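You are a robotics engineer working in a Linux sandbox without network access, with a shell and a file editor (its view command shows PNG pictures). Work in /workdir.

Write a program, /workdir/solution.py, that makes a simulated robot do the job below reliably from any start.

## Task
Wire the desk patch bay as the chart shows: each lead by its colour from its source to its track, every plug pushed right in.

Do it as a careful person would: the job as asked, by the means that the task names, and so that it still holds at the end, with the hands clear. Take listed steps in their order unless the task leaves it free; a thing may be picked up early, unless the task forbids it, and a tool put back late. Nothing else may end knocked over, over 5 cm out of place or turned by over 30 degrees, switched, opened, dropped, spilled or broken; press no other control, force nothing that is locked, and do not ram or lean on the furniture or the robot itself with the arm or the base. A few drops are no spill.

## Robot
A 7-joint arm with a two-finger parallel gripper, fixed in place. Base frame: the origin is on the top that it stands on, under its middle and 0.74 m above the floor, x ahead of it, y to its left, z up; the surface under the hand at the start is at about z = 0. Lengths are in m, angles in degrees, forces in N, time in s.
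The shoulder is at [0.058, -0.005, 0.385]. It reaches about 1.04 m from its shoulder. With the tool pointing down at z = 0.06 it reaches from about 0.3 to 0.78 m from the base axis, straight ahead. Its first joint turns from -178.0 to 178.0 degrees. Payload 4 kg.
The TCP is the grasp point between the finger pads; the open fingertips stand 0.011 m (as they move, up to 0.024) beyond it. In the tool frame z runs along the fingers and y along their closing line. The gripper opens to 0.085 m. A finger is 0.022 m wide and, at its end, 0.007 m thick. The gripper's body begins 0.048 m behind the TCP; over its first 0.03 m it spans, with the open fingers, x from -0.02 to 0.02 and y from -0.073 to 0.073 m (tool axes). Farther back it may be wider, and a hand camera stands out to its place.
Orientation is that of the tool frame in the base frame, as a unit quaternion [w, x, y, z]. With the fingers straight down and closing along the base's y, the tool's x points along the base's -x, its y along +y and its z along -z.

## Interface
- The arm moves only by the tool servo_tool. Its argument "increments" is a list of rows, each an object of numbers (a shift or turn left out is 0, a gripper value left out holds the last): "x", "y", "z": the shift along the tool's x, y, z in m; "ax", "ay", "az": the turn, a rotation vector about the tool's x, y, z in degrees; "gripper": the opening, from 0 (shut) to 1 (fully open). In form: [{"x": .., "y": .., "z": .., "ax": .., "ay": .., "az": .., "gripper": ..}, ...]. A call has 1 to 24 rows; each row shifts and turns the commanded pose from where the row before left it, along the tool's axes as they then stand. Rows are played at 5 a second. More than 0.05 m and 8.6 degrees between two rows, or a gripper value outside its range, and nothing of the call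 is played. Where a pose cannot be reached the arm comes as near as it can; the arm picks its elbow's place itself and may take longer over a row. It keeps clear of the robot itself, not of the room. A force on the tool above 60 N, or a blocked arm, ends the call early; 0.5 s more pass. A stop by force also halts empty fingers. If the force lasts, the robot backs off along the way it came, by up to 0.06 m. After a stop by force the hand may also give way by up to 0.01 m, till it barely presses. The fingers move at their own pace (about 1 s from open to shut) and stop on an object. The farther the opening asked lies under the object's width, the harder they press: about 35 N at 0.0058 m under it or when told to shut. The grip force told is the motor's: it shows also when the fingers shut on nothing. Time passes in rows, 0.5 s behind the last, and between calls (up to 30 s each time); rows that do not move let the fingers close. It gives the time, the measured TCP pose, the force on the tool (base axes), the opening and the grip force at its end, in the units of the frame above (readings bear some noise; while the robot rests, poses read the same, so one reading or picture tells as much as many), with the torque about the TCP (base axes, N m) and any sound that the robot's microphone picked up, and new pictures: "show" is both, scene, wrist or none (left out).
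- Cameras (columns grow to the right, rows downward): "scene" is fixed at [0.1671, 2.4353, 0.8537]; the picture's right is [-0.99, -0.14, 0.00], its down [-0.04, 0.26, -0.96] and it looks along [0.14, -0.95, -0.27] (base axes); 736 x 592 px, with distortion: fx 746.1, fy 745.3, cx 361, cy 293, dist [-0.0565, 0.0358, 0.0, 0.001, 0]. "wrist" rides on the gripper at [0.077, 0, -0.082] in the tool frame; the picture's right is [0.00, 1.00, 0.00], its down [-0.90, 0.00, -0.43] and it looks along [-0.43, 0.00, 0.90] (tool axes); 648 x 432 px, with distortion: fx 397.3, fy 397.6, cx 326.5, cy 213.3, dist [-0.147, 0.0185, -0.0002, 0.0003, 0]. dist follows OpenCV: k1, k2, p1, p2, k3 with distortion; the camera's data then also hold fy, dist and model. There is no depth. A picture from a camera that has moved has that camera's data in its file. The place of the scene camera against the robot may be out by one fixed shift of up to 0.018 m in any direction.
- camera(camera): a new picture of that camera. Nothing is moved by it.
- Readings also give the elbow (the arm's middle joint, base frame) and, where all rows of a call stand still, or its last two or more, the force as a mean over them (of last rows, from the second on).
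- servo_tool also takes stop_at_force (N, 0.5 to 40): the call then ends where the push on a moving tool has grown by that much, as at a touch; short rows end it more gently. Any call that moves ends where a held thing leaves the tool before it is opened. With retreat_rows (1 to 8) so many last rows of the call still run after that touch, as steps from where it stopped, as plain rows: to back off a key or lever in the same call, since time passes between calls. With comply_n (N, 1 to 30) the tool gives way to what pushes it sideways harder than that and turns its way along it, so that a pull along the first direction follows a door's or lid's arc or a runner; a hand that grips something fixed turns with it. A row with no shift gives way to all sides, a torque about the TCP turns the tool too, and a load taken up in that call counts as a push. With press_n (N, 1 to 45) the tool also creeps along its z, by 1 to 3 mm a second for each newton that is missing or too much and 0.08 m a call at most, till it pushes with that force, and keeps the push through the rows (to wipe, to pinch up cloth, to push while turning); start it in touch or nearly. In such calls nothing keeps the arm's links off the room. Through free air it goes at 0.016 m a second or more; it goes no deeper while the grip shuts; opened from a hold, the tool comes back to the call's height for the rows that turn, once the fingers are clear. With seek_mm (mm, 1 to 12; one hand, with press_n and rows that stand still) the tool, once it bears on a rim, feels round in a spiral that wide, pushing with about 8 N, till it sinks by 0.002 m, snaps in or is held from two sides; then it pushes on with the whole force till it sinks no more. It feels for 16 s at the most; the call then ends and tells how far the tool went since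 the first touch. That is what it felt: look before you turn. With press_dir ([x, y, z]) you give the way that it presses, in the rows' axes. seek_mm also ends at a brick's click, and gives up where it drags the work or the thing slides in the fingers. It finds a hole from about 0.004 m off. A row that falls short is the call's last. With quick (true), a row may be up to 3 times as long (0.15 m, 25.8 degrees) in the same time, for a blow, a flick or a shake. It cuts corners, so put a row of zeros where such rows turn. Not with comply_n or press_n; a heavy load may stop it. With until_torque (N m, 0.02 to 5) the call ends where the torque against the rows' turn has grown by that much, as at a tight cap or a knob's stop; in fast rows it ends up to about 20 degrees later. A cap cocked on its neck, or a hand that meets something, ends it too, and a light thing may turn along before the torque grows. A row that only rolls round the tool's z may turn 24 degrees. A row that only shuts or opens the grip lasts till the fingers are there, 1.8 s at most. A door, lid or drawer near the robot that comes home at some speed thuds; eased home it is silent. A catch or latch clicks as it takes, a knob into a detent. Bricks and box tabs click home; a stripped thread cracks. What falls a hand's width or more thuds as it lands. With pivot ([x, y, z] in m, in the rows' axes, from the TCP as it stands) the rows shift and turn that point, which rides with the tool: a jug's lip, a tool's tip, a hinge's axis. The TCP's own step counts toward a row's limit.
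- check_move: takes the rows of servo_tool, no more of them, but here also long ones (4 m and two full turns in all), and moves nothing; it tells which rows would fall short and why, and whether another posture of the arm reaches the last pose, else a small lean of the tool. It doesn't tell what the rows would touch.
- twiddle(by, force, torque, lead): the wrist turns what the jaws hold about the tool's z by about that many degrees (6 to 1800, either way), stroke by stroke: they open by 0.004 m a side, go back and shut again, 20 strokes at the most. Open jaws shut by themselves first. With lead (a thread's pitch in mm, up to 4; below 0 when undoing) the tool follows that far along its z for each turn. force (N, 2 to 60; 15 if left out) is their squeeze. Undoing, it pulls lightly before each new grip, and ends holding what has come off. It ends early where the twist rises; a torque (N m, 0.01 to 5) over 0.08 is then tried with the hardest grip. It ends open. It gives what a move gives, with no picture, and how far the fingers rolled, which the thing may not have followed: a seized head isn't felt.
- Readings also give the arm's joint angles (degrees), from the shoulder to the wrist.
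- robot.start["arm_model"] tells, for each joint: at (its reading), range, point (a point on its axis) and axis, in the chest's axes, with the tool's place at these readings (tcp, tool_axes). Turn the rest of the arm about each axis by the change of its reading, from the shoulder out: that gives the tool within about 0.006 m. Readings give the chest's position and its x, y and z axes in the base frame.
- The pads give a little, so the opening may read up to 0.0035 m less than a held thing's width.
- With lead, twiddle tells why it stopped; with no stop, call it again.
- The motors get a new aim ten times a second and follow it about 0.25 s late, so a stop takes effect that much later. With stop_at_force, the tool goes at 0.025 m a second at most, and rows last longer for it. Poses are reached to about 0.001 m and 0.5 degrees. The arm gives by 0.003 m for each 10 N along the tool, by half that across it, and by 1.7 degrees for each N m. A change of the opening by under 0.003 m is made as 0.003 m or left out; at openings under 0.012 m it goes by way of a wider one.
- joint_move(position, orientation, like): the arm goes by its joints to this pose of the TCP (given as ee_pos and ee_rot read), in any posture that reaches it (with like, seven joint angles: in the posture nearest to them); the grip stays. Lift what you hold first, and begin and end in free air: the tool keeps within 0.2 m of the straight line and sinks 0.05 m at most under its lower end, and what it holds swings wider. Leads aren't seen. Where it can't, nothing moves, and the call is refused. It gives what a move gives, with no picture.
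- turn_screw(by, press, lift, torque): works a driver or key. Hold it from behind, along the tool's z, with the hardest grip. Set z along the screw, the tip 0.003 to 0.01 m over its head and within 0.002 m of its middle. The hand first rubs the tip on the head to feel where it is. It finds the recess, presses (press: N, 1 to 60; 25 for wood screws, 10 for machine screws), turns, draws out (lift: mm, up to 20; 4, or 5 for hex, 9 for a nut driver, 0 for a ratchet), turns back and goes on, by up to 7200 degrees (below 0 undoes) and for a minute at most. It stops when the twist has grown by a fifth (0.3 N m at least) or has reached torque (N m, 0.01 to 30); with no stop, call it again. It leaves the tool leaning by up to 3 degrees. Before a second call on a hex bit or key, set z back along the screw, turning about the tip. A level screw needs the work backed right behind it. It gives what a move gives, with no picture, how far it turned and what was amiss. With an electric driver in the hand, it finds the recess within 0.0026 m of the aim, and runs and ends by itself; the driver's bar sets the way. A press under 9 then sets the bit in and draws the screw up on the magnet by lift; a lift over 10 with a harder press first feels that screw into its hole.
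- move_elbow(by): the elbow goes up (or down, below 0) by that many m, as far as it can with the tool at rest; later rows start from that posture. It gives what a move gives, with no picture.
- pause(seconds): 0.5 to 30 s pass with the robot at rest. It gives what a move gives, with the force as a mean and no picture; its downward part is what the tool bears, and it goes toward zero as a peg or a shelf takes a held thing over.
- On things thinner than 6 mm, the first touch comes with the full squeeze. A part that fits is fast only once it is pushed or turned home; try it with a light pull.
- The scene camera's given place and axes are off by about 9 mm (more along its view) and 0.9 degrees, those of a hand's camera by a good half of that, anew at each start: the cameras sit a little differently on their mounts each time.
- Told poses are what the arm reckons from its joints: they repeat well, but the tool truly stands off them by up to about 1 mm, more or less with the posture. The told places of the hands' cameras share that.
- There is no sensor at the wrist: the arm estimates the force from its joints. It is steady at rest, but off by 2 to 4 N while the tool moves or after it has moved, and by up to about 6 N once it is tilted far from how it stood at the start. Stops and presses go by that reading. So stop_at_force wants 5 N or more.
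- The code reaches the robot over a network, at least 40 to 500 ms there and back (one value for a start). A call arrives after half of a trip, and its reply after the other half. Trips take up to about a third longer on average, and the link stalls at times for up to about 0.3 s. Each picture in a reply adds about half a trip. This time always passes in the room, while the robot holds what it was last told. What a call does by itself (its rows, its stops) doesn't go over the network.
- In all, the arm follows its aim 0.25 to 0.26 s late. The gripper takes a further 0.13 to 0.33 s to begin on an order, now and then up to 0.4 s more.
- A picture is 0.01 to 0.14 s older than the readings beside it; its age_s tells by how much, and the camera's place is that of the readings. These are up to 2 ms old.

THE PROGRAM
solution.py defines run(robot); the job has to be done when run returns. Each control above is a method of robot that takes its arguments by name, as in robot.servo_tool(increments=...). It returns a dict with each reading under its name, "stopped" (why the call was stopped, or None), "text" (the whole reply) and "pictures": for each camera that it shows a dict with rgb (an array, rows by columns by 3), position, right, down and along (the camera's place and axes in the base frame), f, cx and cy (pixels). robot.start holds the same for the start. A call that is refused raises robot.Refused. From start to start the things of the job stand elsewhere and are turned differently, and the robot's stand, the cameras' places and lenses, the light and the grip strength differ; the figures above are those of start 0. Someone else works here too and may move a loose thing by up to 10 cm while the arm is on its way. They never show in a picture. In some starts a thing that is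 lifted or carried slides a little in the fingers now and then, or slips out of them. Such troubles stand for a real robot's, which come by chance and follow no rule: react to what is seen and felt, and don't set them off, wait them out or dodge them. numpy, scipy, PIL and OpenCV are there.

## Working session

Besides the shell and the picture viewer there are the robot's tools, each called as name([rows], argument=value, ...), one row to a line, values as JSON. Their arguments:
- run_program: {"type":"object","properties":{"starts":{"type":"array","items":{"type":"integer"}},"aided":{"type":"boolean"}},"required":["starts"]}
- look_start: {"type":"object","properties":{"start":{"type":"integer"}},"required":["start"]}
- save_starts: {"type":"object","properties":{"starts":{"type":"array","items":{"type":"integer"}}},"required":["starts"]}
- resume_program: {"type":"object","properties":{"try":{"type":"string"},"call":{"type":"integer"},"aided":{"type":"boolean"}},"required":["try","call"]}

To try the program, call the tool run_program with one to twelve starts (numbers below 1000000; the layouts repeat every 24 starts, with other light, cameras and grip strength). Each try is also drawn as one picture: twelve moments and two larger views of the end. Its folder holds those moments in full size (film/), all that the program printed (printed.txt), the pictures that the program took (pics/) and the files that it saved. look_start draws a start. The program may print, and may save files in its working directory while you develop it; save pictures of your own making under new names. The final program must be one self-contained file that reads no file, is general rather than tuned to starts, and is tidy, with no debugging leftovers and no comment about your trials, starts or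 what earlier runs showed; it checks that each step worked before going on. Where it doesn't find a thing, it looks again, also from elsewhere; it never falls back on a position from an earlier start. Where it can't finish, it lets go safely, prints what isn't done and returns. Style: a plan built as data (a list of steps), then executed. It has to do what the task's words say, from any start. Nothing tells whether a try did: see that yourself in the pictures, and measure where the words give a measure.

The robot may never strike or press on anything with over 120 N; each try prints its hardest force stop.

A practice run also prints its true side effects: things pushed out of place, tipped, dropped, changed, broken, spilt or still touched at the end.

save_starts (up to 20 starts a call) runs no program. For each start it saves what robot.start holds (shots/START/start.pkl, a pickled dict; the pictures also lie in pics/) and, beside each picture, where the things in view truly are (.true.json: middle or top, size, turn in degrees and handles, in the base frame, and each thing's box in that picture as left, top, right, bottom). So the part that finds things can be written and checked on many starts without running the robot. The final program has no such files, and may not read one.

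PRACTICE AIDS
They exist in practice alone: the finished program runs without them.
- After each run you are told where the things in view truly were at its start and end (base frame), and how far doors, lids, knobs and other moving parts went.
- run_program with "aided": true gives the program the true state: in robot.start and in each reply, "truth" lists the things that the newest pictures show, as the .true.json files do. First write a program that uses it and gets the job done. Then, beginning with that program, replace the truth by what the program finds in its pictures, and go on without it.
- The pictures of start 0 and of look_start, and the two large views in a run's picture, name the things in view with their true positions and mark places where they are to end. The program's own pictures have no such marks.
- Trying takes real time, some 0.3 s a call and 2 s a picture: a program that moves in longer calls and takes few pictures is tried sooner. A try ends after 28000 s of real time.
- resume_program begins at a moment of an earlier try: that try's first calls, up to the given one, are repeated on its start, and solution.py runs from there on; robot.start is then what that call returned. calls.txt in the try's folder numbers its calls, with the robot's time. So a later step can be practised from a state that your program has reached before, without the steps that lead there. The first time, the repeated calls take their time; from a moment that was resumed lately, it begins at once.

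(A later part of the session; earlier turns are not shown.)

```bash
cd /workdir && ls && wc -l src/*.py && cat src/a_geom.py src/b_arm.py
```

```text
__pycache__
build.sh
core.py
dev.py
e1.py
e10.py
e11.py
e12.py
e2.py
e3.py
e4.py
e5.py
e6.py
e7.py
e8.py
e9.py
ed.py
ev.sh
exp0.py
exp1.py
exp2.py
exp3.py
exp4.py
exp5.py
exp6.py
exp7.py
exp8.py
exp_base.py
fin.py
kin0.py
lay.py
layouts.pkl
lg.sh
lib0.py
mkres.py
mont.py
o1.txt
o2.txt
old
p1.py
p10.py
p11.py
p12.py
p2.py
p3.py
p4.py
p5.py
p6.py
p7.py
p8.py
p9.py
pics
pin.py
res_data.py
rr.py
rs.py
rs2.py
rs3.py
rs4.py
runs
shots
solution.py
src
src_v1
src_v2
src_v3
src_v4
src_v5
start0
sv.py
t1.py
t10.py
t11.py
t12.py
t13.py
t14.py
t15.py
t16.py
t17.py
t18.py
t19.py
t2.py
t20.py
t21.py
t22.py
t23.py
t24.py
t25.py
t26.py
t27.py
t28.py
t29.py
t3.py
t30.py
t31.py
t32.py
t33.py
t34.py
t35.py
t36.py
t37.py
t38.py
t39.py
t4.py
t40.py
t41.py
t42.py
t43.py
t44.py
t5.py
t6.py
t7.py
t8.py
t9.py
trace.py
tw.py
v
   214 src/a_geom.py
   273 src/b_arm.py
   136 src/c_bay.py
    58 src/d_chart.py
   300 src/e_sight.py
   230 src/g_room.py
   395 src/h_plan.py
   519 src/i_job.py
  2125 total
"""Wires the desk patch bay as its chart shows, with the hand camera alone."""
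import itertools
from collections import namedtuple
from functools import partial

import cv2
import numpy as np
from scipy import ndimage
from scipy.optimize import least_squares, linear_sum_assignment
from scipy.spatial import cKDTree
from scipy.spatial.transform import Rotation

UP = np.array([0.0, 0.0, 1.0])


# ---------------------------------------------------------------- geometry

def unit(v):
    v = np.asarray(v, float)
    return v / np.maximum(np.linalg.norm(v, axis=-1, keepdims=True), 1e-12)


def flat(v):
    return np.asarray(v, float) * [1.0, 1.0, 0.0]


def heading(degrees):
    a = np.radians(degrees)
    return np.stack([np.cos(a), np.sin(a), np.zeros_like(a)], -1)


def bearing(v):
    return np.degrees(np.arctan2(v[..., 1], v[..., 0]))


def wrap(degrees):
    return (degrees + 180.0) % 360.0 - 180.0


def between(a, b):
    return np.degrees(np.arccos(np.clip(np.sum(unit(a) * unit(b), -1), -1.0, 1.0)))


def turn(axis, degrees):
    return Rotation.from_rotvec(unit(axis) * np.radians(degrees)).as_matrix()


def axes(z, x_hint):
    """Rotation matrices with the given z and with x as near to x_hint as it can be."""
    z = unit(z)
    x = unit(x_hint - z * np.sum(z * x_hint, -1, keepdims=True))
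    z = np.broadcast_to(z, x.shape)
    return np.stack([x, np.cross(z, x), z], -1)


class Pose:
    """A place p and axes R (as columns) in the base frame."""

    def __init__(self, p, R):
        self.p, self.R = np.asarray(p, float), np.asarray(R, float)

    def __matmul__(self, other):
        return Pose(self.p + self.R @ other.p, self.R @ other.R)

    def __add__(self, shift):
        return Pose(self.p + shift, self.R)

    def inverse(self):
        return Pose(-self.R.T @ self.p, self.R.T)

    def out(self, points):
        return np.asarray(points, float) @ self.R.T + self.p

    def into(self, points):
        return (np.asarray(points, float) - self.p) @ self.R

    def angle_to(self, other):
        return np.degrees(np.arccos(np.clip((np.sum(self.R * other.R) - 1) / 2, -1.0, 1.0)))

    def toward(self, other, step, angle):
        """Evenly spaced poses from here (left out) to other, at most step and angle apart."""
        count = int(max(1, np.ceil(np.linalg.norm(other.p - self.p) / step),
                        np.ceil(self.angle_to(other) / angle)))
        parts = np.arange(1, count + 1)[:, None] / count
        spins = Rotation.from_rotvec(parts * Rotation.from_matrix(self.R.T @ other.R).as_rotvec())
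        return [Pose(self.p + t * (other.p - self.p), self.R @ r)
                for t, r in zip(parts, spins.as_matrix())]


def along_path(poses, step, angle):
    """The poses of a path, its first included, filled in to the given spacing."""
    return [poses[0]] + [p for a, b in zip(poses, poses[1:]) for p in a.toward(b, step, angle)]


def stacked(poses):
    return np.array([q.p for q in poses]), np.array([q.R for q in poses])


class Box:
    def __init__(self, low, high, pose=None):
        low, high = np.array(low, float), np.array(high, float)
        self.middle, self.half = (low + high) / 2, np.abs(high - low) / 2
        self.pose = pose or Pose(np.zeros(3), np.eye(3))

    def distance(self, points):
        over = np.abs(self.pose.into(points) - self.middle) - self.half
        return np.linalg.norm(np.maximum(over, 0), axis=-1) + np.minimum(over.max(-1), 0)

    def edges(self, spacing):
        """Points along the twelve edges."""
        ticks = [np.linspace(-1, 1, int(np.ceil(2 * h / spacing)) + 1) for h in self.half]
        grid = np.array(list(itertools.product(*ticks)))
        grid = grid[(np.abs(grid) == 1).sum(1) >= 2]
        return self.pose.out(self.middle + grid * self.half)

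    def hides(self, eye, points):
        """Whether the box lies on the way from eye to each of the points."""
        start = self.pose.into(eye) - self.middle
        way = self.pose.into(points) - self.middle - start
        way = np.where(np.abs(way) < 1e-9, 1e-9, way)
        a, b = (-self.half - start) / way, (self.half - start) / way
        near, far = np.minimum(a, b).max(-1), np.maximum(a, b).min(-1)
        return (near < far) & (far > 0) & (near < 1)


# ---------------------------------------------------------------- pictures

class Lens:
    """The hand camera: its optics, and how it truly sits against its told place."""

    def __init__(self, picture, tool):
        self.focal = np.array([picture["f"], picture.get("fy", picture["f"])], float)
        self.centre = np.array([picture["cx"], picture["cy"]], float)
        self.dist = np.array(picture.get("dist", np.zeros(5)), float)
        self.size = np.array(picture["rgb"].shape[1::-1])
        self.told_mount = tool.inverse() @ self.told(picture)
        self.error = Pose(np.zeros(3), np.eye(3))

    @staticmethod
    def told(picture):
        R = np.column_stack([picture["right"], picture["down"], picture["along"]])
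        return Pose(picture["position"], Rotation.from_matrix(R).as_matrix())

    @property
    def mount(self):
        return self.told_mount @ self.error

    def pixels(self, points):
        """Pixels of points in the camera's frame; those behind or far aside land off the picture."""
        depth = np.maximum(points[..., 2], 1e-4)
        x, y = points[..., 0] / depth, points[..., 1] / depth
        r2 = x * x + y * y
        k1, k2, p1, p2, k3 = self.dist
        gain = 1 + r2 * (k1 + r2 * (k2 + r2 * k3))
        bent = np.stack([x * gain + 2 * p1 * x * y + p2 * (r2 + 2 * x * x),
                         y * gain + p1 * (r2 + 2 * y * y) + 2 * p2 * x * y], -1)
        return np.where(r2[..., None] < 3.0, bent * self.focal + self.centre, -1e3)

    def rays(self, pixels):
        """Directions in the camera's frame, scaled to a depth of one."""
        pixels = np.asarray(pixels, float)
        matrix = np.diag([*self.focal, 1.0])
        matrix[:2, 2] = self.centre
        xy = cv2.undistortPointsIter(pixels.reshape(-1, 1, 2), matrix, self.dist, None, None,
                                     (cv2.TERM_CRITERIA_COUNT, 20, 0)).reshape(pixels.shape)
        return np.concatenate([xy, np.ones_like(xy[..., :1])], -1)

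    def holds(self, pixels, border=0):
        return np.all((pixels >= border) & (pixels <= self.size - 1 - border), -1)


def sample(image, pixels):
    """The image's values at any array of pixels, interpolated."""
    pixels = np.asarray(pixels, np.float32)
    rows = pixels.reshape(-1, pixels.shape[-2] if pixels.ndim > 2 else 1, 2)
    parts = [cv2.remap(image, rows[i:i + 30000], None, cv2.INTER_LINEAR)
             for i in range(0, len(rows), 30000)]
    return np.concatenate(parts).reshape(pixels.shape[:-1] + image.shape[2:])


class View:
    """One picture of the hand camera."""

    def __init__(self, lens, picture, tool, gap):
        self.lens, self.tool, self.gap = lens, tool, gap
        self.told = lens.told(picture)
        self.image = np.array(picture["rgb"], np.uint8)
        self.grey = self.rgb.mean(2)
        self.layers = {}

    @property
    def rgb(self):
        return self.image.astype(np.float32)

    @property
    def camera(self):
        return self.told @ self.lens.error

    def pixels(self, points):
        return self.lens.pixels(self.camera.into(points))

    def rays(self, pixels):
        return self.lens.rays(pixels) @ self.camera.R.T

    def on_level(self, pixels, z):
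        eye, rays = self.camera.p, self.rays(pixels)
        return eye + rays * (z - eye[2]) / np.minimum(rays[..., 2:], -1e-3)


def level_grid(frame, xs, ys, z=0.0):
    """A grid of points in a frame's x-y plane, with rows along y."""
    x, y = np.meshgrid(xs, ys)
    return frame.out(np.stack([x, y, np.full_like(x, z)], -1))


# ---------------------------------------------------------------- the robot

FULL_GAP = 0.085
PAD_HALF = 0.011
PAD_END = 0.025


class Halted(Exception):
    """A step did not work; it may be tried again."""


def hand_boxes(gap):
    """The hand's shape in the tool frame at an opening, the two pads first."""
    g = gap / 2
    end = PAD_END - 0.057 * (1 - np.sqrt(1 - ((g - 0.006) / 0.057) ** 2))
    back = end - PAD_END
    sides = [((-PAD_HALF, g, end - 0.037), (PAD_HALF, g + 0.007, end)),
             ((-0.009, g + 0.007, end - 0.04), (0.009, g + 0.013, end - 0.006)),
             ((-0.015, g, back - 0.036), (0.015, g + 0.031, back - 0.013)),
             ((-0.019, g, -0.078), (0.019, 0.062 + g / 4, back - 0.036))]
    boxes = [Box(np.multiply(low, (1, s, 1)), np.multiply(high, (1, s, 1)))
             for low, high in sides for s in (1, -1)]
    camera = Pose((0.08, 0, -0.092), turn((0, 1, 0), -25.5))
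    return boxes + [Box((-0.019, -0.043, -0.1), (0.019, 0.043, -0.048)),
                    Box((-0.056, -0.018, -0.121), (-0.03, 0.018, -0.082)),
                    Box((-0.016, -0.022, -0.021), (0.016, 0.022, 0.019), camera),
                    Box((-0.06, -0.008, -0.005), (0, 0.008, 0.005), camera),
                    Box((0.03, -0.05, -0.166), (0.079, 0.05, -0.141)),
                    Box((-0.038, -0.026, -0.26), (0.038, 0.026, -0.1)),
                    Box((-0.026, -0.038, -0.26), (0.026, 0.038, -0.1)),
                    Box((-0.046, -0.046, -0.355), (0.046, 0.046, -0.26))]


class Joints:
    """A close model of the arm: a ball joint, an elbow and another ball joint."""

    SWIVELS = np.arange(-60.0, 61.0, 10.0)

    def __init__(self, start):
        model = start["arm_model"]
        points = np.array(model["point"]) + start["chest position"]
        tcp = np.array(model["tcp"]) + start["chest position"]
        self.shoulder = np.append(points[0, :2], points[1, 2])
        self.upper, self.lower, self.hand = (
            np.linalg.norm(a - b) for a, b in
            ((points[3], points[1]), (points[5], points[3]), (tcp, points[5])))
        self.low, self.high = np.array(model["range"], float).T
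        self.at, self.axes, self.points = np.array(model["at"], float), unit(model["axis"]), points
        self.tool = Pose(tcp, np.transpose(model["tool_axes"]))

    def slack(self, q):
        return np.minimum(q - self.low, self.high - q)

    def line(self, first, last, step):
        """Postures from one to another, at most step degrees apart."""
        count = int(np.abs(last - first).max() // step) + 2
        return np.clip(np.linspace(first, last, count), self.low + 1, self.high - 1)

    def chain(self, q):
        """At these joint angles: the tool's pose, the elbow's height, and how each joint moves them."""
        spins = Rotation.from_rotvec(self.axes * (q - self.at)[:, None], degrees=True).as_matrix()
        links = [Pose(point - spin @ point, spin) for point, spin in zip(self.points, spins)]
        links = list(itertools.accumulate(links, Pose.__matmul__))
        tool, (p, R) = links[-1] @ self.tool, stacked(links)
        ways, points = np.einsum("nij,knj->kni", R, [self.axes, self.points])
        points += p
        effect = np.hstack([np.cross(ways, tool.p - points) / self.hand, ways]).T
        lift = np.cross(ways, points[3] - points)[:, 2] * (np.arange(7) < 3)
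        return tool, points[3, 2], effect, lift

    def step(self, q, pose, urge=0.0):
        """Joint angles nearer to a pose, clear of their ends, and by urge with a higher elbow."""
        tool, _, effect, lift = self.chain(q)
        spin = Rotation.from_matrix(pose.R @ tool.R.T).as_rotvec()
        miss = np.append((pose.p - tool.p) / self.hand, spin)
        inverse = effect.T @ np.linalg.inv(effect @ effect.T + 1e-3 * np.eye(6))
        ends = np.sign((self.low + self.high) / 2 - q) * np.maximum(30 - self.slack(q), 0)
        drift = ends * (0.1 + urge / 2) + lift * urge * 120
        return q + np.degrees(inverse @ miss) + drift - inverse @ effect @ drift, np.linalg.norm(miss)

    def relaxed(self, q):
        """The posture with the elbow raised if it has sunk to one side, and by how much."""
        pose, height, *_ = self.chain(q)
        better = q
        for _ in range(15):
            better = self.step(better, pose, 1.0)[0]
        gain = self.chain(better)[1] - height
        return (better, gain) if gain > 0.015 else (q, 0.0)

    def leg(self, q, poses):
        """How many steps of a path may be made before the posture is seen to again."""
        motion = np.cumsum([a.angle_to(b) + 150 * np.linalg.norm(a.p - b.p)
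                            for a, b in zip(poses, poses[1:])])
        return int(np.clip(np.sum(motion < min(self.slack(q)[[4, 6]].min() + 20, 110)), 3, 24))

    def can_track(self, q, path):
        """Whether the joints, moving as little as they can, follow a path from a posture."""
        poses = along_path(path, 0.03, 7)
        while len(poses) > 1:
            q = self.relaxed(q)[0]
            count = self.leg(q, poses)
            for pose in poses[1:count + 1]:
                q, miss = self.step(self.step(q, pose)[0], pose)
                if miss > 0.04 or self.slack(q).min() < 3 or q[3] < 19:
                    return False
            poses = poses[count:]
        return True

    def solve(self, p, R):
        """Joint angles by pose, elbow swivel and wrist flip, and the reach to spare by pose."""
        span = p - self.hand * R[:, :, 2] - self.shoulder
        length = np.linalg.norm(span, axis=1)
        spare = self.upper + self.lower - length
        line = unit(span)
        length = np.clip(length, self.upper - self.lower + 1e-3, self.upper + self.lower - 1e-4)
        ahead = (self.upper ** 2 - self.lower ** 2 + length ** 2) / (2 * length)
        above = unit(UP - line * line[:, 2:])
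        swivel = np.radians(self.SWIVELS)[None, :, None]
        aside = above[:, None] * np.cos(swivel) + np.cross(line, above)[:, None] * np.sin(swivel)
        elbow = (line * ahead[:, None])[:, None] + aside * np.sqrt(
            self.upper ** 2 - ahead ** 2)[:, None, None]
        upper, lower = unit(elbow), unit((line * length[:, None])[:, None] - elbow)
        hinge = unit(np.cross(upper, lower))
        lean = np.where(np.sum(flat(upper) * np.cross(hinge, UP), -1) < 0, -1.0, 1.0)
        q1 = bearing(upper * lean[..., None])
        q2 = lean * between(upper, UP)
        pivot = heading(q1 + 90)
        q3 = np.degrees(np.arctan2(np.sum(np.cross(hinge, pivot) * upper, -1),
                                   np.sum(hinge * pivot, -1)))
        forearm = np.stack([np.cross(hinge, lower), hinge, lower], -2)
        wrist = forearm @ (R * [-1.0, -1.0, 1.0])[:, None]
        q5 = -np.degrees(np.arctan2(wrist[..., 1, 2], wrist[..., 0, 2]))
        q6 = np.degrees(np.arccos(np.clip(wrist[..., 2, 2], -1, 1)))
        q7 = -np.degrees(np.arctan2(wrist[..., 2, 1], -wrist[..., 2, 0]))
        arm = [q1, q2, q3, between(upper, lower)]
        return np.stack([np.stack(arm + [q5, q6, q7], -1),
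                         np.stack(arm + [wrap(q5 + 180), -q6, wrap(q7 + 180)], -1)], 2), spare

    def ease(self, p, R):
        """How comfortably each pose is reached, in degrees to spare; below zero it is not."""
        q, spare = self.solve(p, R)
        slack = self.slack(q)[..., 0, [1, 3, 5]].min(-1)
        slack = (slack - np.maximum(np.abs(self.SWIVELS) - 30, 0) / 3).max(1)
        return np.min([slack - 3, (spare - 0.012) * 1000, self.forward(q) - 6], 0)

    def forward(self, q):
        """By pose: how far the upper arm leans toward the hand. Past upright the shoulder winds up."""
        return q[:, len(self.SWIVELS) // 2, 0, 1]

    def costs(self, p, R):
        """The joint angles and their cost, by pose, swivel and flip; 100 or more is out of reach."""
        q, spare = self.solve(p, R)
        slack = self.slack(q)
        stretch = (np.maximum(1 - spare / 0.06, 0) ** 2 + np.maximum(1.5 - self.forward(q) / 12, 0) ** 2
                   + 100.0 * ((spare < 0.012) | (self.forward(q) < 3)))
        return q, (np.sum(np.maximum(1 - slack / [40, 20, 40, 15, 60, 20, 60], 0) ** 2, -1)
                   + (self.SWIVELS[:, None] / 60) ** 2 + stretch[:, None, None]
                   + np.maximum(1 - np.abs(q[..., 5]) / 20, 0) ** 2 + 100.0 * (slack.min(-1) < 3))

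    def strain(self, p, R, flipped=None):
        """By pose: the cost of its best posture, with a little more for a flip of the wrist."""
        cost = self.costs(p, R)[1].min(1)
        if flipped is not None:
            cost[:, int(not flipped)] += 1.0
        return cost.min(1)

    def postures(self, path):
        """Yields postures at a path's first pose from which the joints can follow it."""
        q, cost = self.costs(*stacked(path[:1]))
        q, cost, kinds = q.reshape(-1, 7), (cost + [0.0, 1.0]).ravel(), set()
        for k in np.argsort(cost)[:np.sum(cost < 100)]:
            kind = (q[k, 5] > 0, q[k, 6] > 0)
            if kind not in kinds:
                kinds.add(kind)
                if self.can_track(q[k], path):
                    yield q[k]

    def manage(self, path):
        return next(self.postures(path), None) is not None


class Arm:
    """Moves the tool by poses in the base frame, and takes the hand camera's pictures."""

    def __init__(self, robot):
        self.robot = robot
        self.note(robot.start)
        self.joints = Joints(robot.start)
        self.lens = Lens(robot.start["pictures"]["wrist"], self.pose)

    def note(self, reply):
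        w, x, y, z = reply["ee_rot"]
        self.pose = Pose(reply["ee_pos"], Rotation.from_quat([x, y, z, w]).as_matrix())
        self.gap = reply["finger_gap"]
        self.force = np.array(reply["wrist_force"], float)
        self.angles = np.array(reply["joint angles"], float)
        return reply

    @staticmethod
    def rows(poses):
        rows = []
        for a, b in zip(poses, poses[1:]):
            step = a.inverse() @ b
            values = [*step.p, *Rotation.from_matrix(step.R).as_rotvec(degrees=True)]
            rows.append(dict(zip(("x", "y", "z", "ax", "ay", "az"), map(float, values))))
        return rows

    def servo(self, rows, **options):
        return self.note(self.robot.servo_tool(increments=rows, **options))

    def follow(self, path, step=0.04, angle=8.0):
        """Goes through the poses with the elbow kept up; False if the arm falls short of them."""
        poses = along_path([self.pose, *path], step, angle)
        far, misses = len(poses) > 8, 0
        while len(poses) > 1 and misses < 3:
            rise = self.joints.relaxed(self.angles)[1] if far else 0.0
            if rise:
                self.note(self.robot.move_elbow(by=float(rise)))
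            count = self.joints.leg(self.angles, poses)
            leg = poses[:count + 1]
            stopped = self.servo(self.rows(leg))["stopped"]
            if stopped:
                raise Halted(f"a move was stopped: {stopped}")
            apart = [np.linalg.norm(self.pose.p - pose.p) / 0.015 + self.pose.angle_to(pose) / 5 for pose in leg]
            if apart[-1] < 1.5:
                poses = poses[count:]
            else:
                misses += 1
                poses = along_path([self.pose, *poses[min(np.argmin(apart) + 1, len(poses) - 1):]], step, angle)
        return misses < 3

    def move(self, path, **options):
        if not self.follow(path, **options):
            raise Halted("the arm fell short of its way")

    def shift(self, by, step=0.01, **options):
        """Shifts the commanded pose, which under load is not the measured one."""
        return self.servo(self.rows(along_path([self.pose, self.pose + by], step, 8))[:24], **options)

    def can_follow(self, path):
        if not self.joints.can_track(self.angles, [self.pose, *path]):
            return False
        poses = along_path([self.pose, *path], 0.5, 90)
        while len(poses) > 25:
            detours = [a.angle_to(b) + 200 * np.linalg.norm(a.p - b.p) for a, b in zip(poses, poses[2:])]
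            del poses[1 + int(np.argmin(detours))]
        return "robot's body" not in self.robot.check_move(increments=self.rows(poses))["text"]

    def swing(self, posture):
        """Goes by the joints to a posture, in legs that keep close to the straight way there."""
        for q in self.joints.line(self.angles, posture, 50)[1:]:
            pose = self.joints.chain(q)[0]
            x, y, z, w = Rotation.from_matrix(pose.R).as_quat().tolist()
            try:
                self.note(self.robot.joint_move(position=pose.p.tolist(), orientation=[w, x, y, z],
                                                like=q.tolist()))
            except self.robot.Refused:
                continue
        return np.abs(self.angles - posture).max() < 45

    def open_to(self, gap):
        return self.servo([{"gripper": float(np.clip(gap / FULL_GAP, 0, 1))}])

    def look(self, wait=1):
        reply = self.servo([{"x": 0.0}] * wait, show="wrist")
        return View(self.lens, reply["pictures"]["wrist"], self.pose, self.gap)

    def aimed(self, eye, target, up):
        """The tool's pose that puts the camera at eye, on target, with up at the picture's top."""
        down, left, along = axes(np.subtract(target, eye), -np.asarray(up, float)).T
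        return Pose(eye, np.column_stack([-left, down, along])) @ self.lens.mount.inverse()
```

```bash
cd /workdir && cat src/i_job.py | head -420
```

```text
# ---------------------------------------------------------------- the job

SHOULDER = TIP + BARREL - SHAFT
# The fingertips' lowest edge while the hand holds a plug upright, in the tool's frame.
CORNER = np.array([PAD_HALF, 0.0, PAD_END])


class Job:
    def __init__(self, robot):
        self.arm = Arm(robot)
        self.room = Room(self.arm)
        self.views = []
        self.bay = self.sight = self.planner = self.holding = None
        self.wiring, self.last_seen, self.proud = {}, {}, {}

    # ---- looking

    def look(self):
        self.views = self.views[-39:] + [self.arm.look()]
        return self.views[-1]

    def look_round(self, target, distance, elevations, count):
        """Pictures of target from several sides."""
        views = []
        for _ in range(count):
            views += filter(None, [self.look_at(target, (distance, distance * 1.2), elevations, views)])
        return views

    def map_table(self, colour):
        """Notes where the table is bare, but for this lead and for what hangs over it."""
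        views = [view for view in self.views if view.camera.p[2] > 0.2][-16:]
        self.planner.map_table(views, [colour, *self.room.cords])

    def survey_the_cables(self):
        room, views = self.room, self.look_round(self.bay.out((0.0, -0.04, 0.03)), 0.38, (45, 60, 80), 4)
        room.cords.clear()
        room.tethers.clear()
        for colour in self.wiring:
            if self.plugged(colour):
                (room.tethers if self.plugged(colour) == 1 else room.cords)[colour] = self.sight.cable(views, colour)
        self.planner.known.clear()
        self.planner.tried_rests.clear()

    def look_at(self, target, distances, elevations, unlike=()):
        """A picture of target from another side than those in unlike, or None."""
        mount = self.arm.lens.mount
        sides = [view.camera.p - target for view in unlike]
        poses = [pose for pose in self.room.viewpoints(target, distances, elevations)
                 if all(between((pose @ mount).p - target, side) > 25 for side in sides)]
        if len(sides) > 1:
            poses.sort(key=lambda pose: abs(between((pose @ mount).p - target, np.cross(*sides[-2:])) - 90) < 18)
        for pose in poses[:12:3]:
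            if self.room.travel(pose):
                return self.look()
        return None

    def find_the_bay(self):
        arm, foot = self.arm, flat(self.arm.joints.shoulder)
        arm.open_to(OPEN)
        first = bearing(arm.pose.p - foot) / 2
        for reach, swing in itertools.product((0.33, 0.5, 0.2), (0, 35, -35, 70, -70)):
            way = heading(first + swing)
            if self.room.travel(arm.aimed(foot + way * 0.4 + UP * 0.62, foot + way * reach, way)):
                self.bay = find_bay(self.look())
                if self.bay:
                    return
        raise Halted("the patch bay was not found")

    def read_the_chart(self):
        self.look_at(self.bay.p, (0.5,), (70, 85), self.views[-1:])
        self.bay = facing_front(calibrate(self.arm.lens, self.views, self.bay)[0], self.views)
        tried = []
        for flip in (0, 0, 0, 180, 180, 180):
            bay = Pose(self.bay.p, turn(UP, flip) @ self.bay.R)
            target, mount = bay.out((0.0, 0.3, 0.12)), self.arm.lens.mount
            poses = [pose for pose in self.room.viewpoints(target, (0.45, 0.55), (50, 65))
                     if between(flat(target - (pose @ mount).p), bay.R[:, 1]) < 50 and pose.p[2] > 0.35
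                     and abs(pose.R[:, 1] @ bay.R[:, 0]) > 0.75
                     and all(pose.angle_to(other) > 20 for other in tried)]
            if not any(self.room.travel(pose) for pose in poses[:4]):
                continue
            tried.append(self.arm.pose)
            found = find_chart(self.look(), bay)
            grey = table_grey(self.views, bay)
            self.wiring = found and read_chart(self.views[-1], found[1], grey)
            if self.wiring:
                self.bay = bay
                self.room.solids.update(chart_solids(found[0]))
                self.room.add_bay(bay)
                self.sight = Sight(bay, self.room, grey)
                return
        raise Halted("the chart could not be read")

    def measure_the_bay(self):
        """Takes close pictures with the hand turned and tilted, to fix the sockets and the camera."""
        arm, views = self.arm, []
        poses = self.room.viewpoints(self.bay.p, (0.26,), (50, 65, 85))
        while poses and len(views) < 6:
            apart = [min([pose.angle_to(view.tool) for view in views] + [70]) for pose in poses]
            pose = poses.pop(int(np.argmax(np.array(apart) - 0.15 * np.arange(len(poses)))))
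            if self.room.travel(pose):
                views.append(self.look())
        self.bay, count = calibrate(arm.lens, views, self.bay)
        if count < 24:
            raise Halted("too few sockets were seen")
        self.room.add_bay(self.bay)
        self.sight.bay = self.bay
        self.planner = Planner(self.room, self.sight)

    def look_over_table(self):
        places = ((-0.33, -0.1), (0.0, -0.2), (0.33, -0.05))
        views = [self.look_at(self.planner.spot(x, y), (0.55,), (55, 70, 85)) for x, y in places]
        return list(filter(None, views))

    def survey_the_table(self):
        views = self.look_over_table()
        for colour in self.wiring:
            plugs = self.sight.plugs(views, colour, self.is_loose)
            if plugs:
                self.last_seen[colour] = np.mean([plug.middle for plug in plugs], 0)

    def ends(self, colour):
        """A lead's two sockets, the one that is nearer to the robot first."""
        return tuple(sorted(zip((TRACK, SOURCE), self.wiring[colour]), key=self.planner.nearness, reverse=True))

    def order(self):
        """The leads from the far end of the bay on, so that the arm need not reach over any."""
        return sorted(self.wiring, key=lambda colour: self.planner.nearness(self.ends(colour)[0]))

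    def plugged(self, colour):
        return sum(socket in self.room.pegs for socket in self.ends(colour))

    def is_loose(self, place):
        """Whether a plug there would be a loose one on the table or the bay."""
        x, y, _ = self.bay.into(place)
        return abs(x) < 0.75 and -0.45 < y < 0.35 and all(
            np.linalg.norm(points[2] - place) > 0.018 for points in self.room.pegs.values())

    def find(self, colour):
        """The loose plugs of a colour that two close pictures agree on; searches if need be."""
        places = [self.last_seen[colour]] if colour in self.last_seen else []
        sweep = [self.bay.out((x, y, -BAY_HEIGHT)) for y in (-0.15, 0.1) for x in (0.0, -0.35, 0.35)]
        while places or sweep:
            if not places:
                view = self.look_at(sweep.pop(0), (0.5,), (55, 70, 85))
                places = [plug.middle for plug in self.sight.plugs([view], colour, self.is_loose)] if view else []
                continue
            place, views = places.pop(0), []
            for _ in range(4):
                views += filter(None, [self.look_at(place, (0.3, 0.36), (45, 60, 75, 88), views)])
                plugs = self.sight.plugs(views, colour, self.is_loose) if views else []
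                sure = [plug for plug in plugs if sum(self.sight.shows(view, colour, plug) for view in views) > 1]
                if plugs:
                    place = self.last_seen[colour] = np.mean([plug.at(-0.03) for plug in sure or plugs], 0)
                if len(sure) >= (1 if len(views) > 2 else 2 - self.plugged(colour)):
                    return sure, views
                if len(views) > 1 and not plugs:
                    break
        raise Halted(f"no loose {colour} plug was found")

    def trace(self, colour, plugs, views):
        """The cable from each plug on; adds pictures to the views until they show most of it."""
        middle = np.mean([plug.at(-0.08) for plug in plugs], 0)
        for last in (False, False, True):
            strands = [self.sight.strand(views, colour, plug) for plug in plugs]
            if last or np.mean([piece.score > 1.5 for strand in strands for piece in strand]) > 0.8:
                return strands
            views += filter(None, [self.look_at(middle, (0.38, 0.44), (55, 70, 85), views[-2:])])

    # ---- handling

    def take(self, colour, grip, views, then=()):
        """Closes in on a grip by eye and pinches there; None if the arm can't get there."""
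        arm = self.arm
        if not self.room.travel(grip.before, [grip.pose, *then]):
            return None
        self.planner.shunned.append(grip.pose)
        grip = self.checked(colour, grip, views)
        if grip is None:
            raise Halted(f"the {colour} lead is not where it was")
        arm.move([grip.pose + grip.side * 0.016], step=0.015)
        grip = self.checked(colour, grip, self.views[-1:]) or grip
        free = arm.force
        arm.move([grip.pose + grip.side * 0.012, grip.pose], step=0.006)
        arm.move([grip.pose])
        if arm.force[2] - free[2] > 12:
            raise Halted("the fingers came down on something")
        arm.open_to(0.0)
        if not -0.0015 < arm.gap - 2 * grip.radius < 0.002:
            raise Halted(f"the fingers shut to {arm.gap * 1000:.1f} mm")
        self.planner.shunned.pop()
        grip.held = grip.plug.moved(arm.pose.inverse())
        self.holding = colour, grip
        return grip

    def checked(self, colour, grip, views):
        """The grip as a new picture from close by corrects it; None if that doesn't show the lead."""
        view = self.look()
        if grip.reach:
            across = grip.plug.middle + np.outer(np.arange(-0.009, 0.0091, 0.001), grip.pose.R[:, 1])
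            if self.sight.read(view, colour, across)[:, 0].max() > 0.4:
                return grip
        else:
            for others in (views, []):
                plug = self.sight.settle([*others, view, view], colour, grip.plug)
                if self.sight.shows(view, colour, plug):
                    return grip.fitted(plug)
        return None

    def measure_held(self, doubt):
        """Looks how the plug lies between the pads."""
        colour, grip = self.holding
        view = self.look()
        if self.arm.gap < PLUG_RADIUS:
            raise Halted(f"the {colour} plug has slipped out")
        grip.held = in_hand(view, grip.held, doubt)
        return grip.held

    def let_go(self):
        """Opens the fingers and draws the hand back and up."""
        arm, self.holding = self.arm, None
        arm.open_to(RELEASE)
        arm.shift(-0.03 * arm.pose.R[:, 2], 0.015)
        arm.shift(UP * 0.06 - 0.04 * arm.pose.R[:, 2], 0.025)
        arm.open_to(OPEN)

    def pick_up(self, colour, views, choices):
        """Lifts a lead by the first of the (grip, path) choices that the arm can do."""
        routed = [(grip, self.room.onward(grip, path)) for grip, path in choices]
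        for grip, then in [choice for choice in routed if choice[1]] + [(g, [g.lifted]) for g, _ in routed[:2]]:
            if self.take(colour, grip, views, then):
                self.arm.move([self.holding[1].lifted], step=0.02)
                return True
        return False

    def fetch(self, colour, aside=False):
        """Takes a lead any way it can, and lays it where a plug can be gripped for its socket."""
        self.look_over_table()
        plugs, views = self.find(colour)
        strands = self.trace(colour, plugs, views)
        self.map_table(colour)
        grips = self.planner.any_grips(plugs, strands, views)
        for grip in grips[:2] + grips[2:20:5]:
            lanes = self.planner.lanes(grip, aside)
            if self.pick_up(colour, views, [(grip, lane) for lane in lanes[:4]]):
                return self.lay_down(colour, grip, lanes)
        raise Halted(f"the {colour} lead can't be reached")

    def lay_down(self, colour, grip, lanes):
        for lane in lanes[:8]:
            if self.room.travel(lane[0], lane[1:], DANGLE):
                self.arm.servo([{}] * 8)
                self.arm.move(lane[1:], step=0.015)
                self.last_seen[colour] = flat(lane[0 if grip.reach else -1].p)
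                return self.let_go()
        raise Halted(f"there is no way to a free place for the {colour} lead")

    def lay_back(self, colour, paths):
        """Lays the held plug of a lead whose other one is plugged in down at its rest."""
        for path in paths[:20]:
            if self.arm.can_follow(path):
                self.arm.move(path, step=0.02, angle=6)
                self.planner.tried_rests.append(path[-1].p)
                self.last_seen[colour] = flat(path[-1].p)
                return self.let_go()
        raise Halted(f"there is no way back to the {colour} plug's rest")

    def put_down(self):
        """Frees the hand after a step that did not work; a held lead is laid down first."""
        arm = self.arm
        if self.holding and self.arm.servo([{}])["finger_gap"] > CABLE_RADIUS:
            colour, grip = self.holding
            try:
                if self.plugged(colour):
                    return self.lay_back(colour, self.planner.returns(arm.pose, grip, self.ends(colour)))
                self.map_table(colour)
                return self.lay_down(colour, grip, self.planner.lanes(grip))
            except Halted:
                arm.shift(UP * min(0.07 - arm.pose.p[2], 0.0), 0.02, stop_at_force=8)
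        self.let_go()

    def make_room(self, colour):
        """Moves other leads off the place where this one's second plug is to wait."""
        ends, planner = self.ends(colour), self.planner
        view = self.look_at(planner.spot(-0.05, -0.2), (0.5,), (65, 85))
        others = [other for other in self.wiring if view and other != colour and not self.plugged(other)]
        choices = []
        for cost, degrees, _ in planner.first_choices(ends, planner.usual_entries(ends[0], 40)):
            patch = planner.patch(ends[0], degrees)
            litter = [other for other in others if self.sight.read(view, other, patch)[..., 0].mean() > 0.006]
            choices.append((cost + 2 * len(litter), litter))
        for other in min(choices)[1]:
            self.fetch(other, aside=True)

    def first_end(self, colour):
        """Puts one of a lead's plugs into the nearer socket, and lays the other one down in front."""
        ends, planner = self.ends(colour), self.planner
        for attempt in range(4):
            plugs, views = self.find(colour)
            strands = self.trace(colour, plugs, views)
            self.map_table(colour)
            fit = [plug for plug, strand in zip(plugs, strands)
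                   if planner.curls_well(strand, ends[0])] or plugs * (attempt > 2)
            plans = [(grip.cost + plan[0] + ((grip.angle - 38) / 12) ** 2, grip, plan[3])
                     for plug in fit for grip in planner.plug_grips(plug, views)[:6] if grip.cost < 5 + 3 * attempt
                     for plan in planner.to_first(ends, grip.angle)[:1]]
            plans.sort(key=lambda plan: plan[0])
            if not self.pick_up(colour, views, [plan[1:] for plan in plans[:4]]):
                self.fetch(colour)
                continue
            for _, rest, facing, path in planner.to_first(ends, None, self.measure_held(2.0)):
                if self.room.travel(path[0], [*path[1:], path[-1] + UP * -0.04], DANGLE):
                    self.arm.servo([{}] * 12)
                    self.measure_held(1.0)
                    self.last_seen[colour] = rest.middle
                    self.arm.move(path[1:], step=0.015, angle=6)
                    self.insert(ends[0], facing)
                    return self.survey_the_cables()
            raise Halted(f"there is no way to the {colour} lead's first socket")
        raise Halted(f"the {colour} plugs can't be gripped")

    def second_end(self, colour):
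        """Takes a lead's other plug over to its socket, by way of a better place if it lies awkwardly."""
        ends = self.ends(colour)
        for slack in (8, 14, 50):
            (plug, *_), views = self.find(colour)
            plans = self.planner.to_second(plug, views, ends)
            limit = min(self.planner.rest_costs(ends).values()) + slack
            if self.carry_over(colour, [plan for plan in plans if plan[0] < limit], views):
                return
            if not self.straighten(colour, plug, views):
                if self.carry_over(colour, plans, views):
                    return
                break
        raise Halted(f"the second {colour} plug can't be gripped")

    def carry_over(self, colour, plans, views):
        """Puts a lead's second plug in by the first of the plans that the arm can do."""
        for _, grip, facing, path in plans:
            if self.take(colour, grip, views, [*path, path[-1] + UP * -0.04]):
                self.arm.move(path[:1], step=0.015)
                change = upright(grip.held, facing, UP).inverse() @ upright(self.measure_held(2.0), facing, UP)
                self.arm.move([pose @ change for pose in path[1:]], step=0.02, angle=6)
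                self.insert(self.ends(colour)[1], facing)
                self.survey_the_cables()
                return True
        return False

    def straighten(self, colour, plug, views):
        """Takes a lead's second plug, or the cable near it, any way it can and lays it at a rest."""
        grips = self.planner.any_grips([plug], self.trace(colour, [plug], views), views, tethered=True)
        for grip in grips[:4] + grips[4:100:6]:
            paths = self.planner.returns(grip.pose, grip, self.ends(colour))
            paths = [path for path in paths[:4] + paths[4:16:3]
                     if self.arm.joints.manage([grip.before, grip.pose, *path])]
            if paths and self.take(colour, grip, views, paths[0]):
                self.lay_back(colour, paths)
                return True
        return False

    def press(self, force, **options):
        """Pushes straight down with a force."""
        down = (-UP @ self.arm.pose.R).tolist()
        self.arm.servo([{}] * 10, press_n=min(force, 45.0), press_dir=down, **options)

    def push(self, forces, free):
        """Pushes down harder and harder, giving way sideways in between, and eases off."""
        for force in forces:
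            self.arm.shift(flat(self.arm.force - free) / 3000)
            self.press(force + free[2])
        self.ease_off(free)

    def ease_off(self, free):
        for _ in range(5):
            load = self.arm.force - free
            if load[2] < 4:
                return
            self.arm.shift(load / 2500)

    def aim(self, socket, facing):
        """Brings the held plug's tip over a socket, by pictures of both; returns the socket's mouth."""
        arm = self.arm
        for _ in range(3):
            mouth, held, view = self.bay.out(SOCKETS[socket]), self.measure_held(0.7), self.views[-1]
            pixel = ring_centre(view, self.bay, SOCKETS[socket], 0.003)
            if pixel is not None:
                ray = unit(view.rays(pixel))
                mouth = view.camera.p + ray * ((mouth - view.camera.p) @ ray)
            hover = upright(held, facing, mouth + UP * HOVER)
            settled = np.linalg.norm(hover.p - arm.pose.p) < 0.003 and hover.angle_to(arm.pose) < 3
            arm.move([hover], step=0.006, angle=4)
            if settled:
                break
        return mouth

    def insert(self, socket, facing):
        arm, (colour, grip) = self.arm, self.holding
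        for _ in range(3):
            mouth = self.aim(socket, facing)
            entry = upright(grip.held, facing, mouth + UP * 0.003)
            arm.move([entry], step=0.006)
            arm.move([entry])
            free = arm.force
            arm.shift(UP * -0.012, 0.003, stop_at_force=6)
            if arm.pose.p[2] > entry.p[2] - 0.009:
                self.press(10, seek_mm=5)
            if arm.pose.p[2] < entry.p[2] - 0.009:
                break
            self.ease_off(free)
            arm.move([entry + UP * HOVER], step=0.006)
        else:
            raise Halted(f"the {colour} plug did not find its socket")
        self.push((14, 23), free)
        self.room.pegs[socket] = mouth + PEG
        self.planner.known.clear()
        self.holding = None
        self.proud[socket] = upright(grip.held, facing, mouth - UP * SHAFT)
        self.push_home(socket)
```

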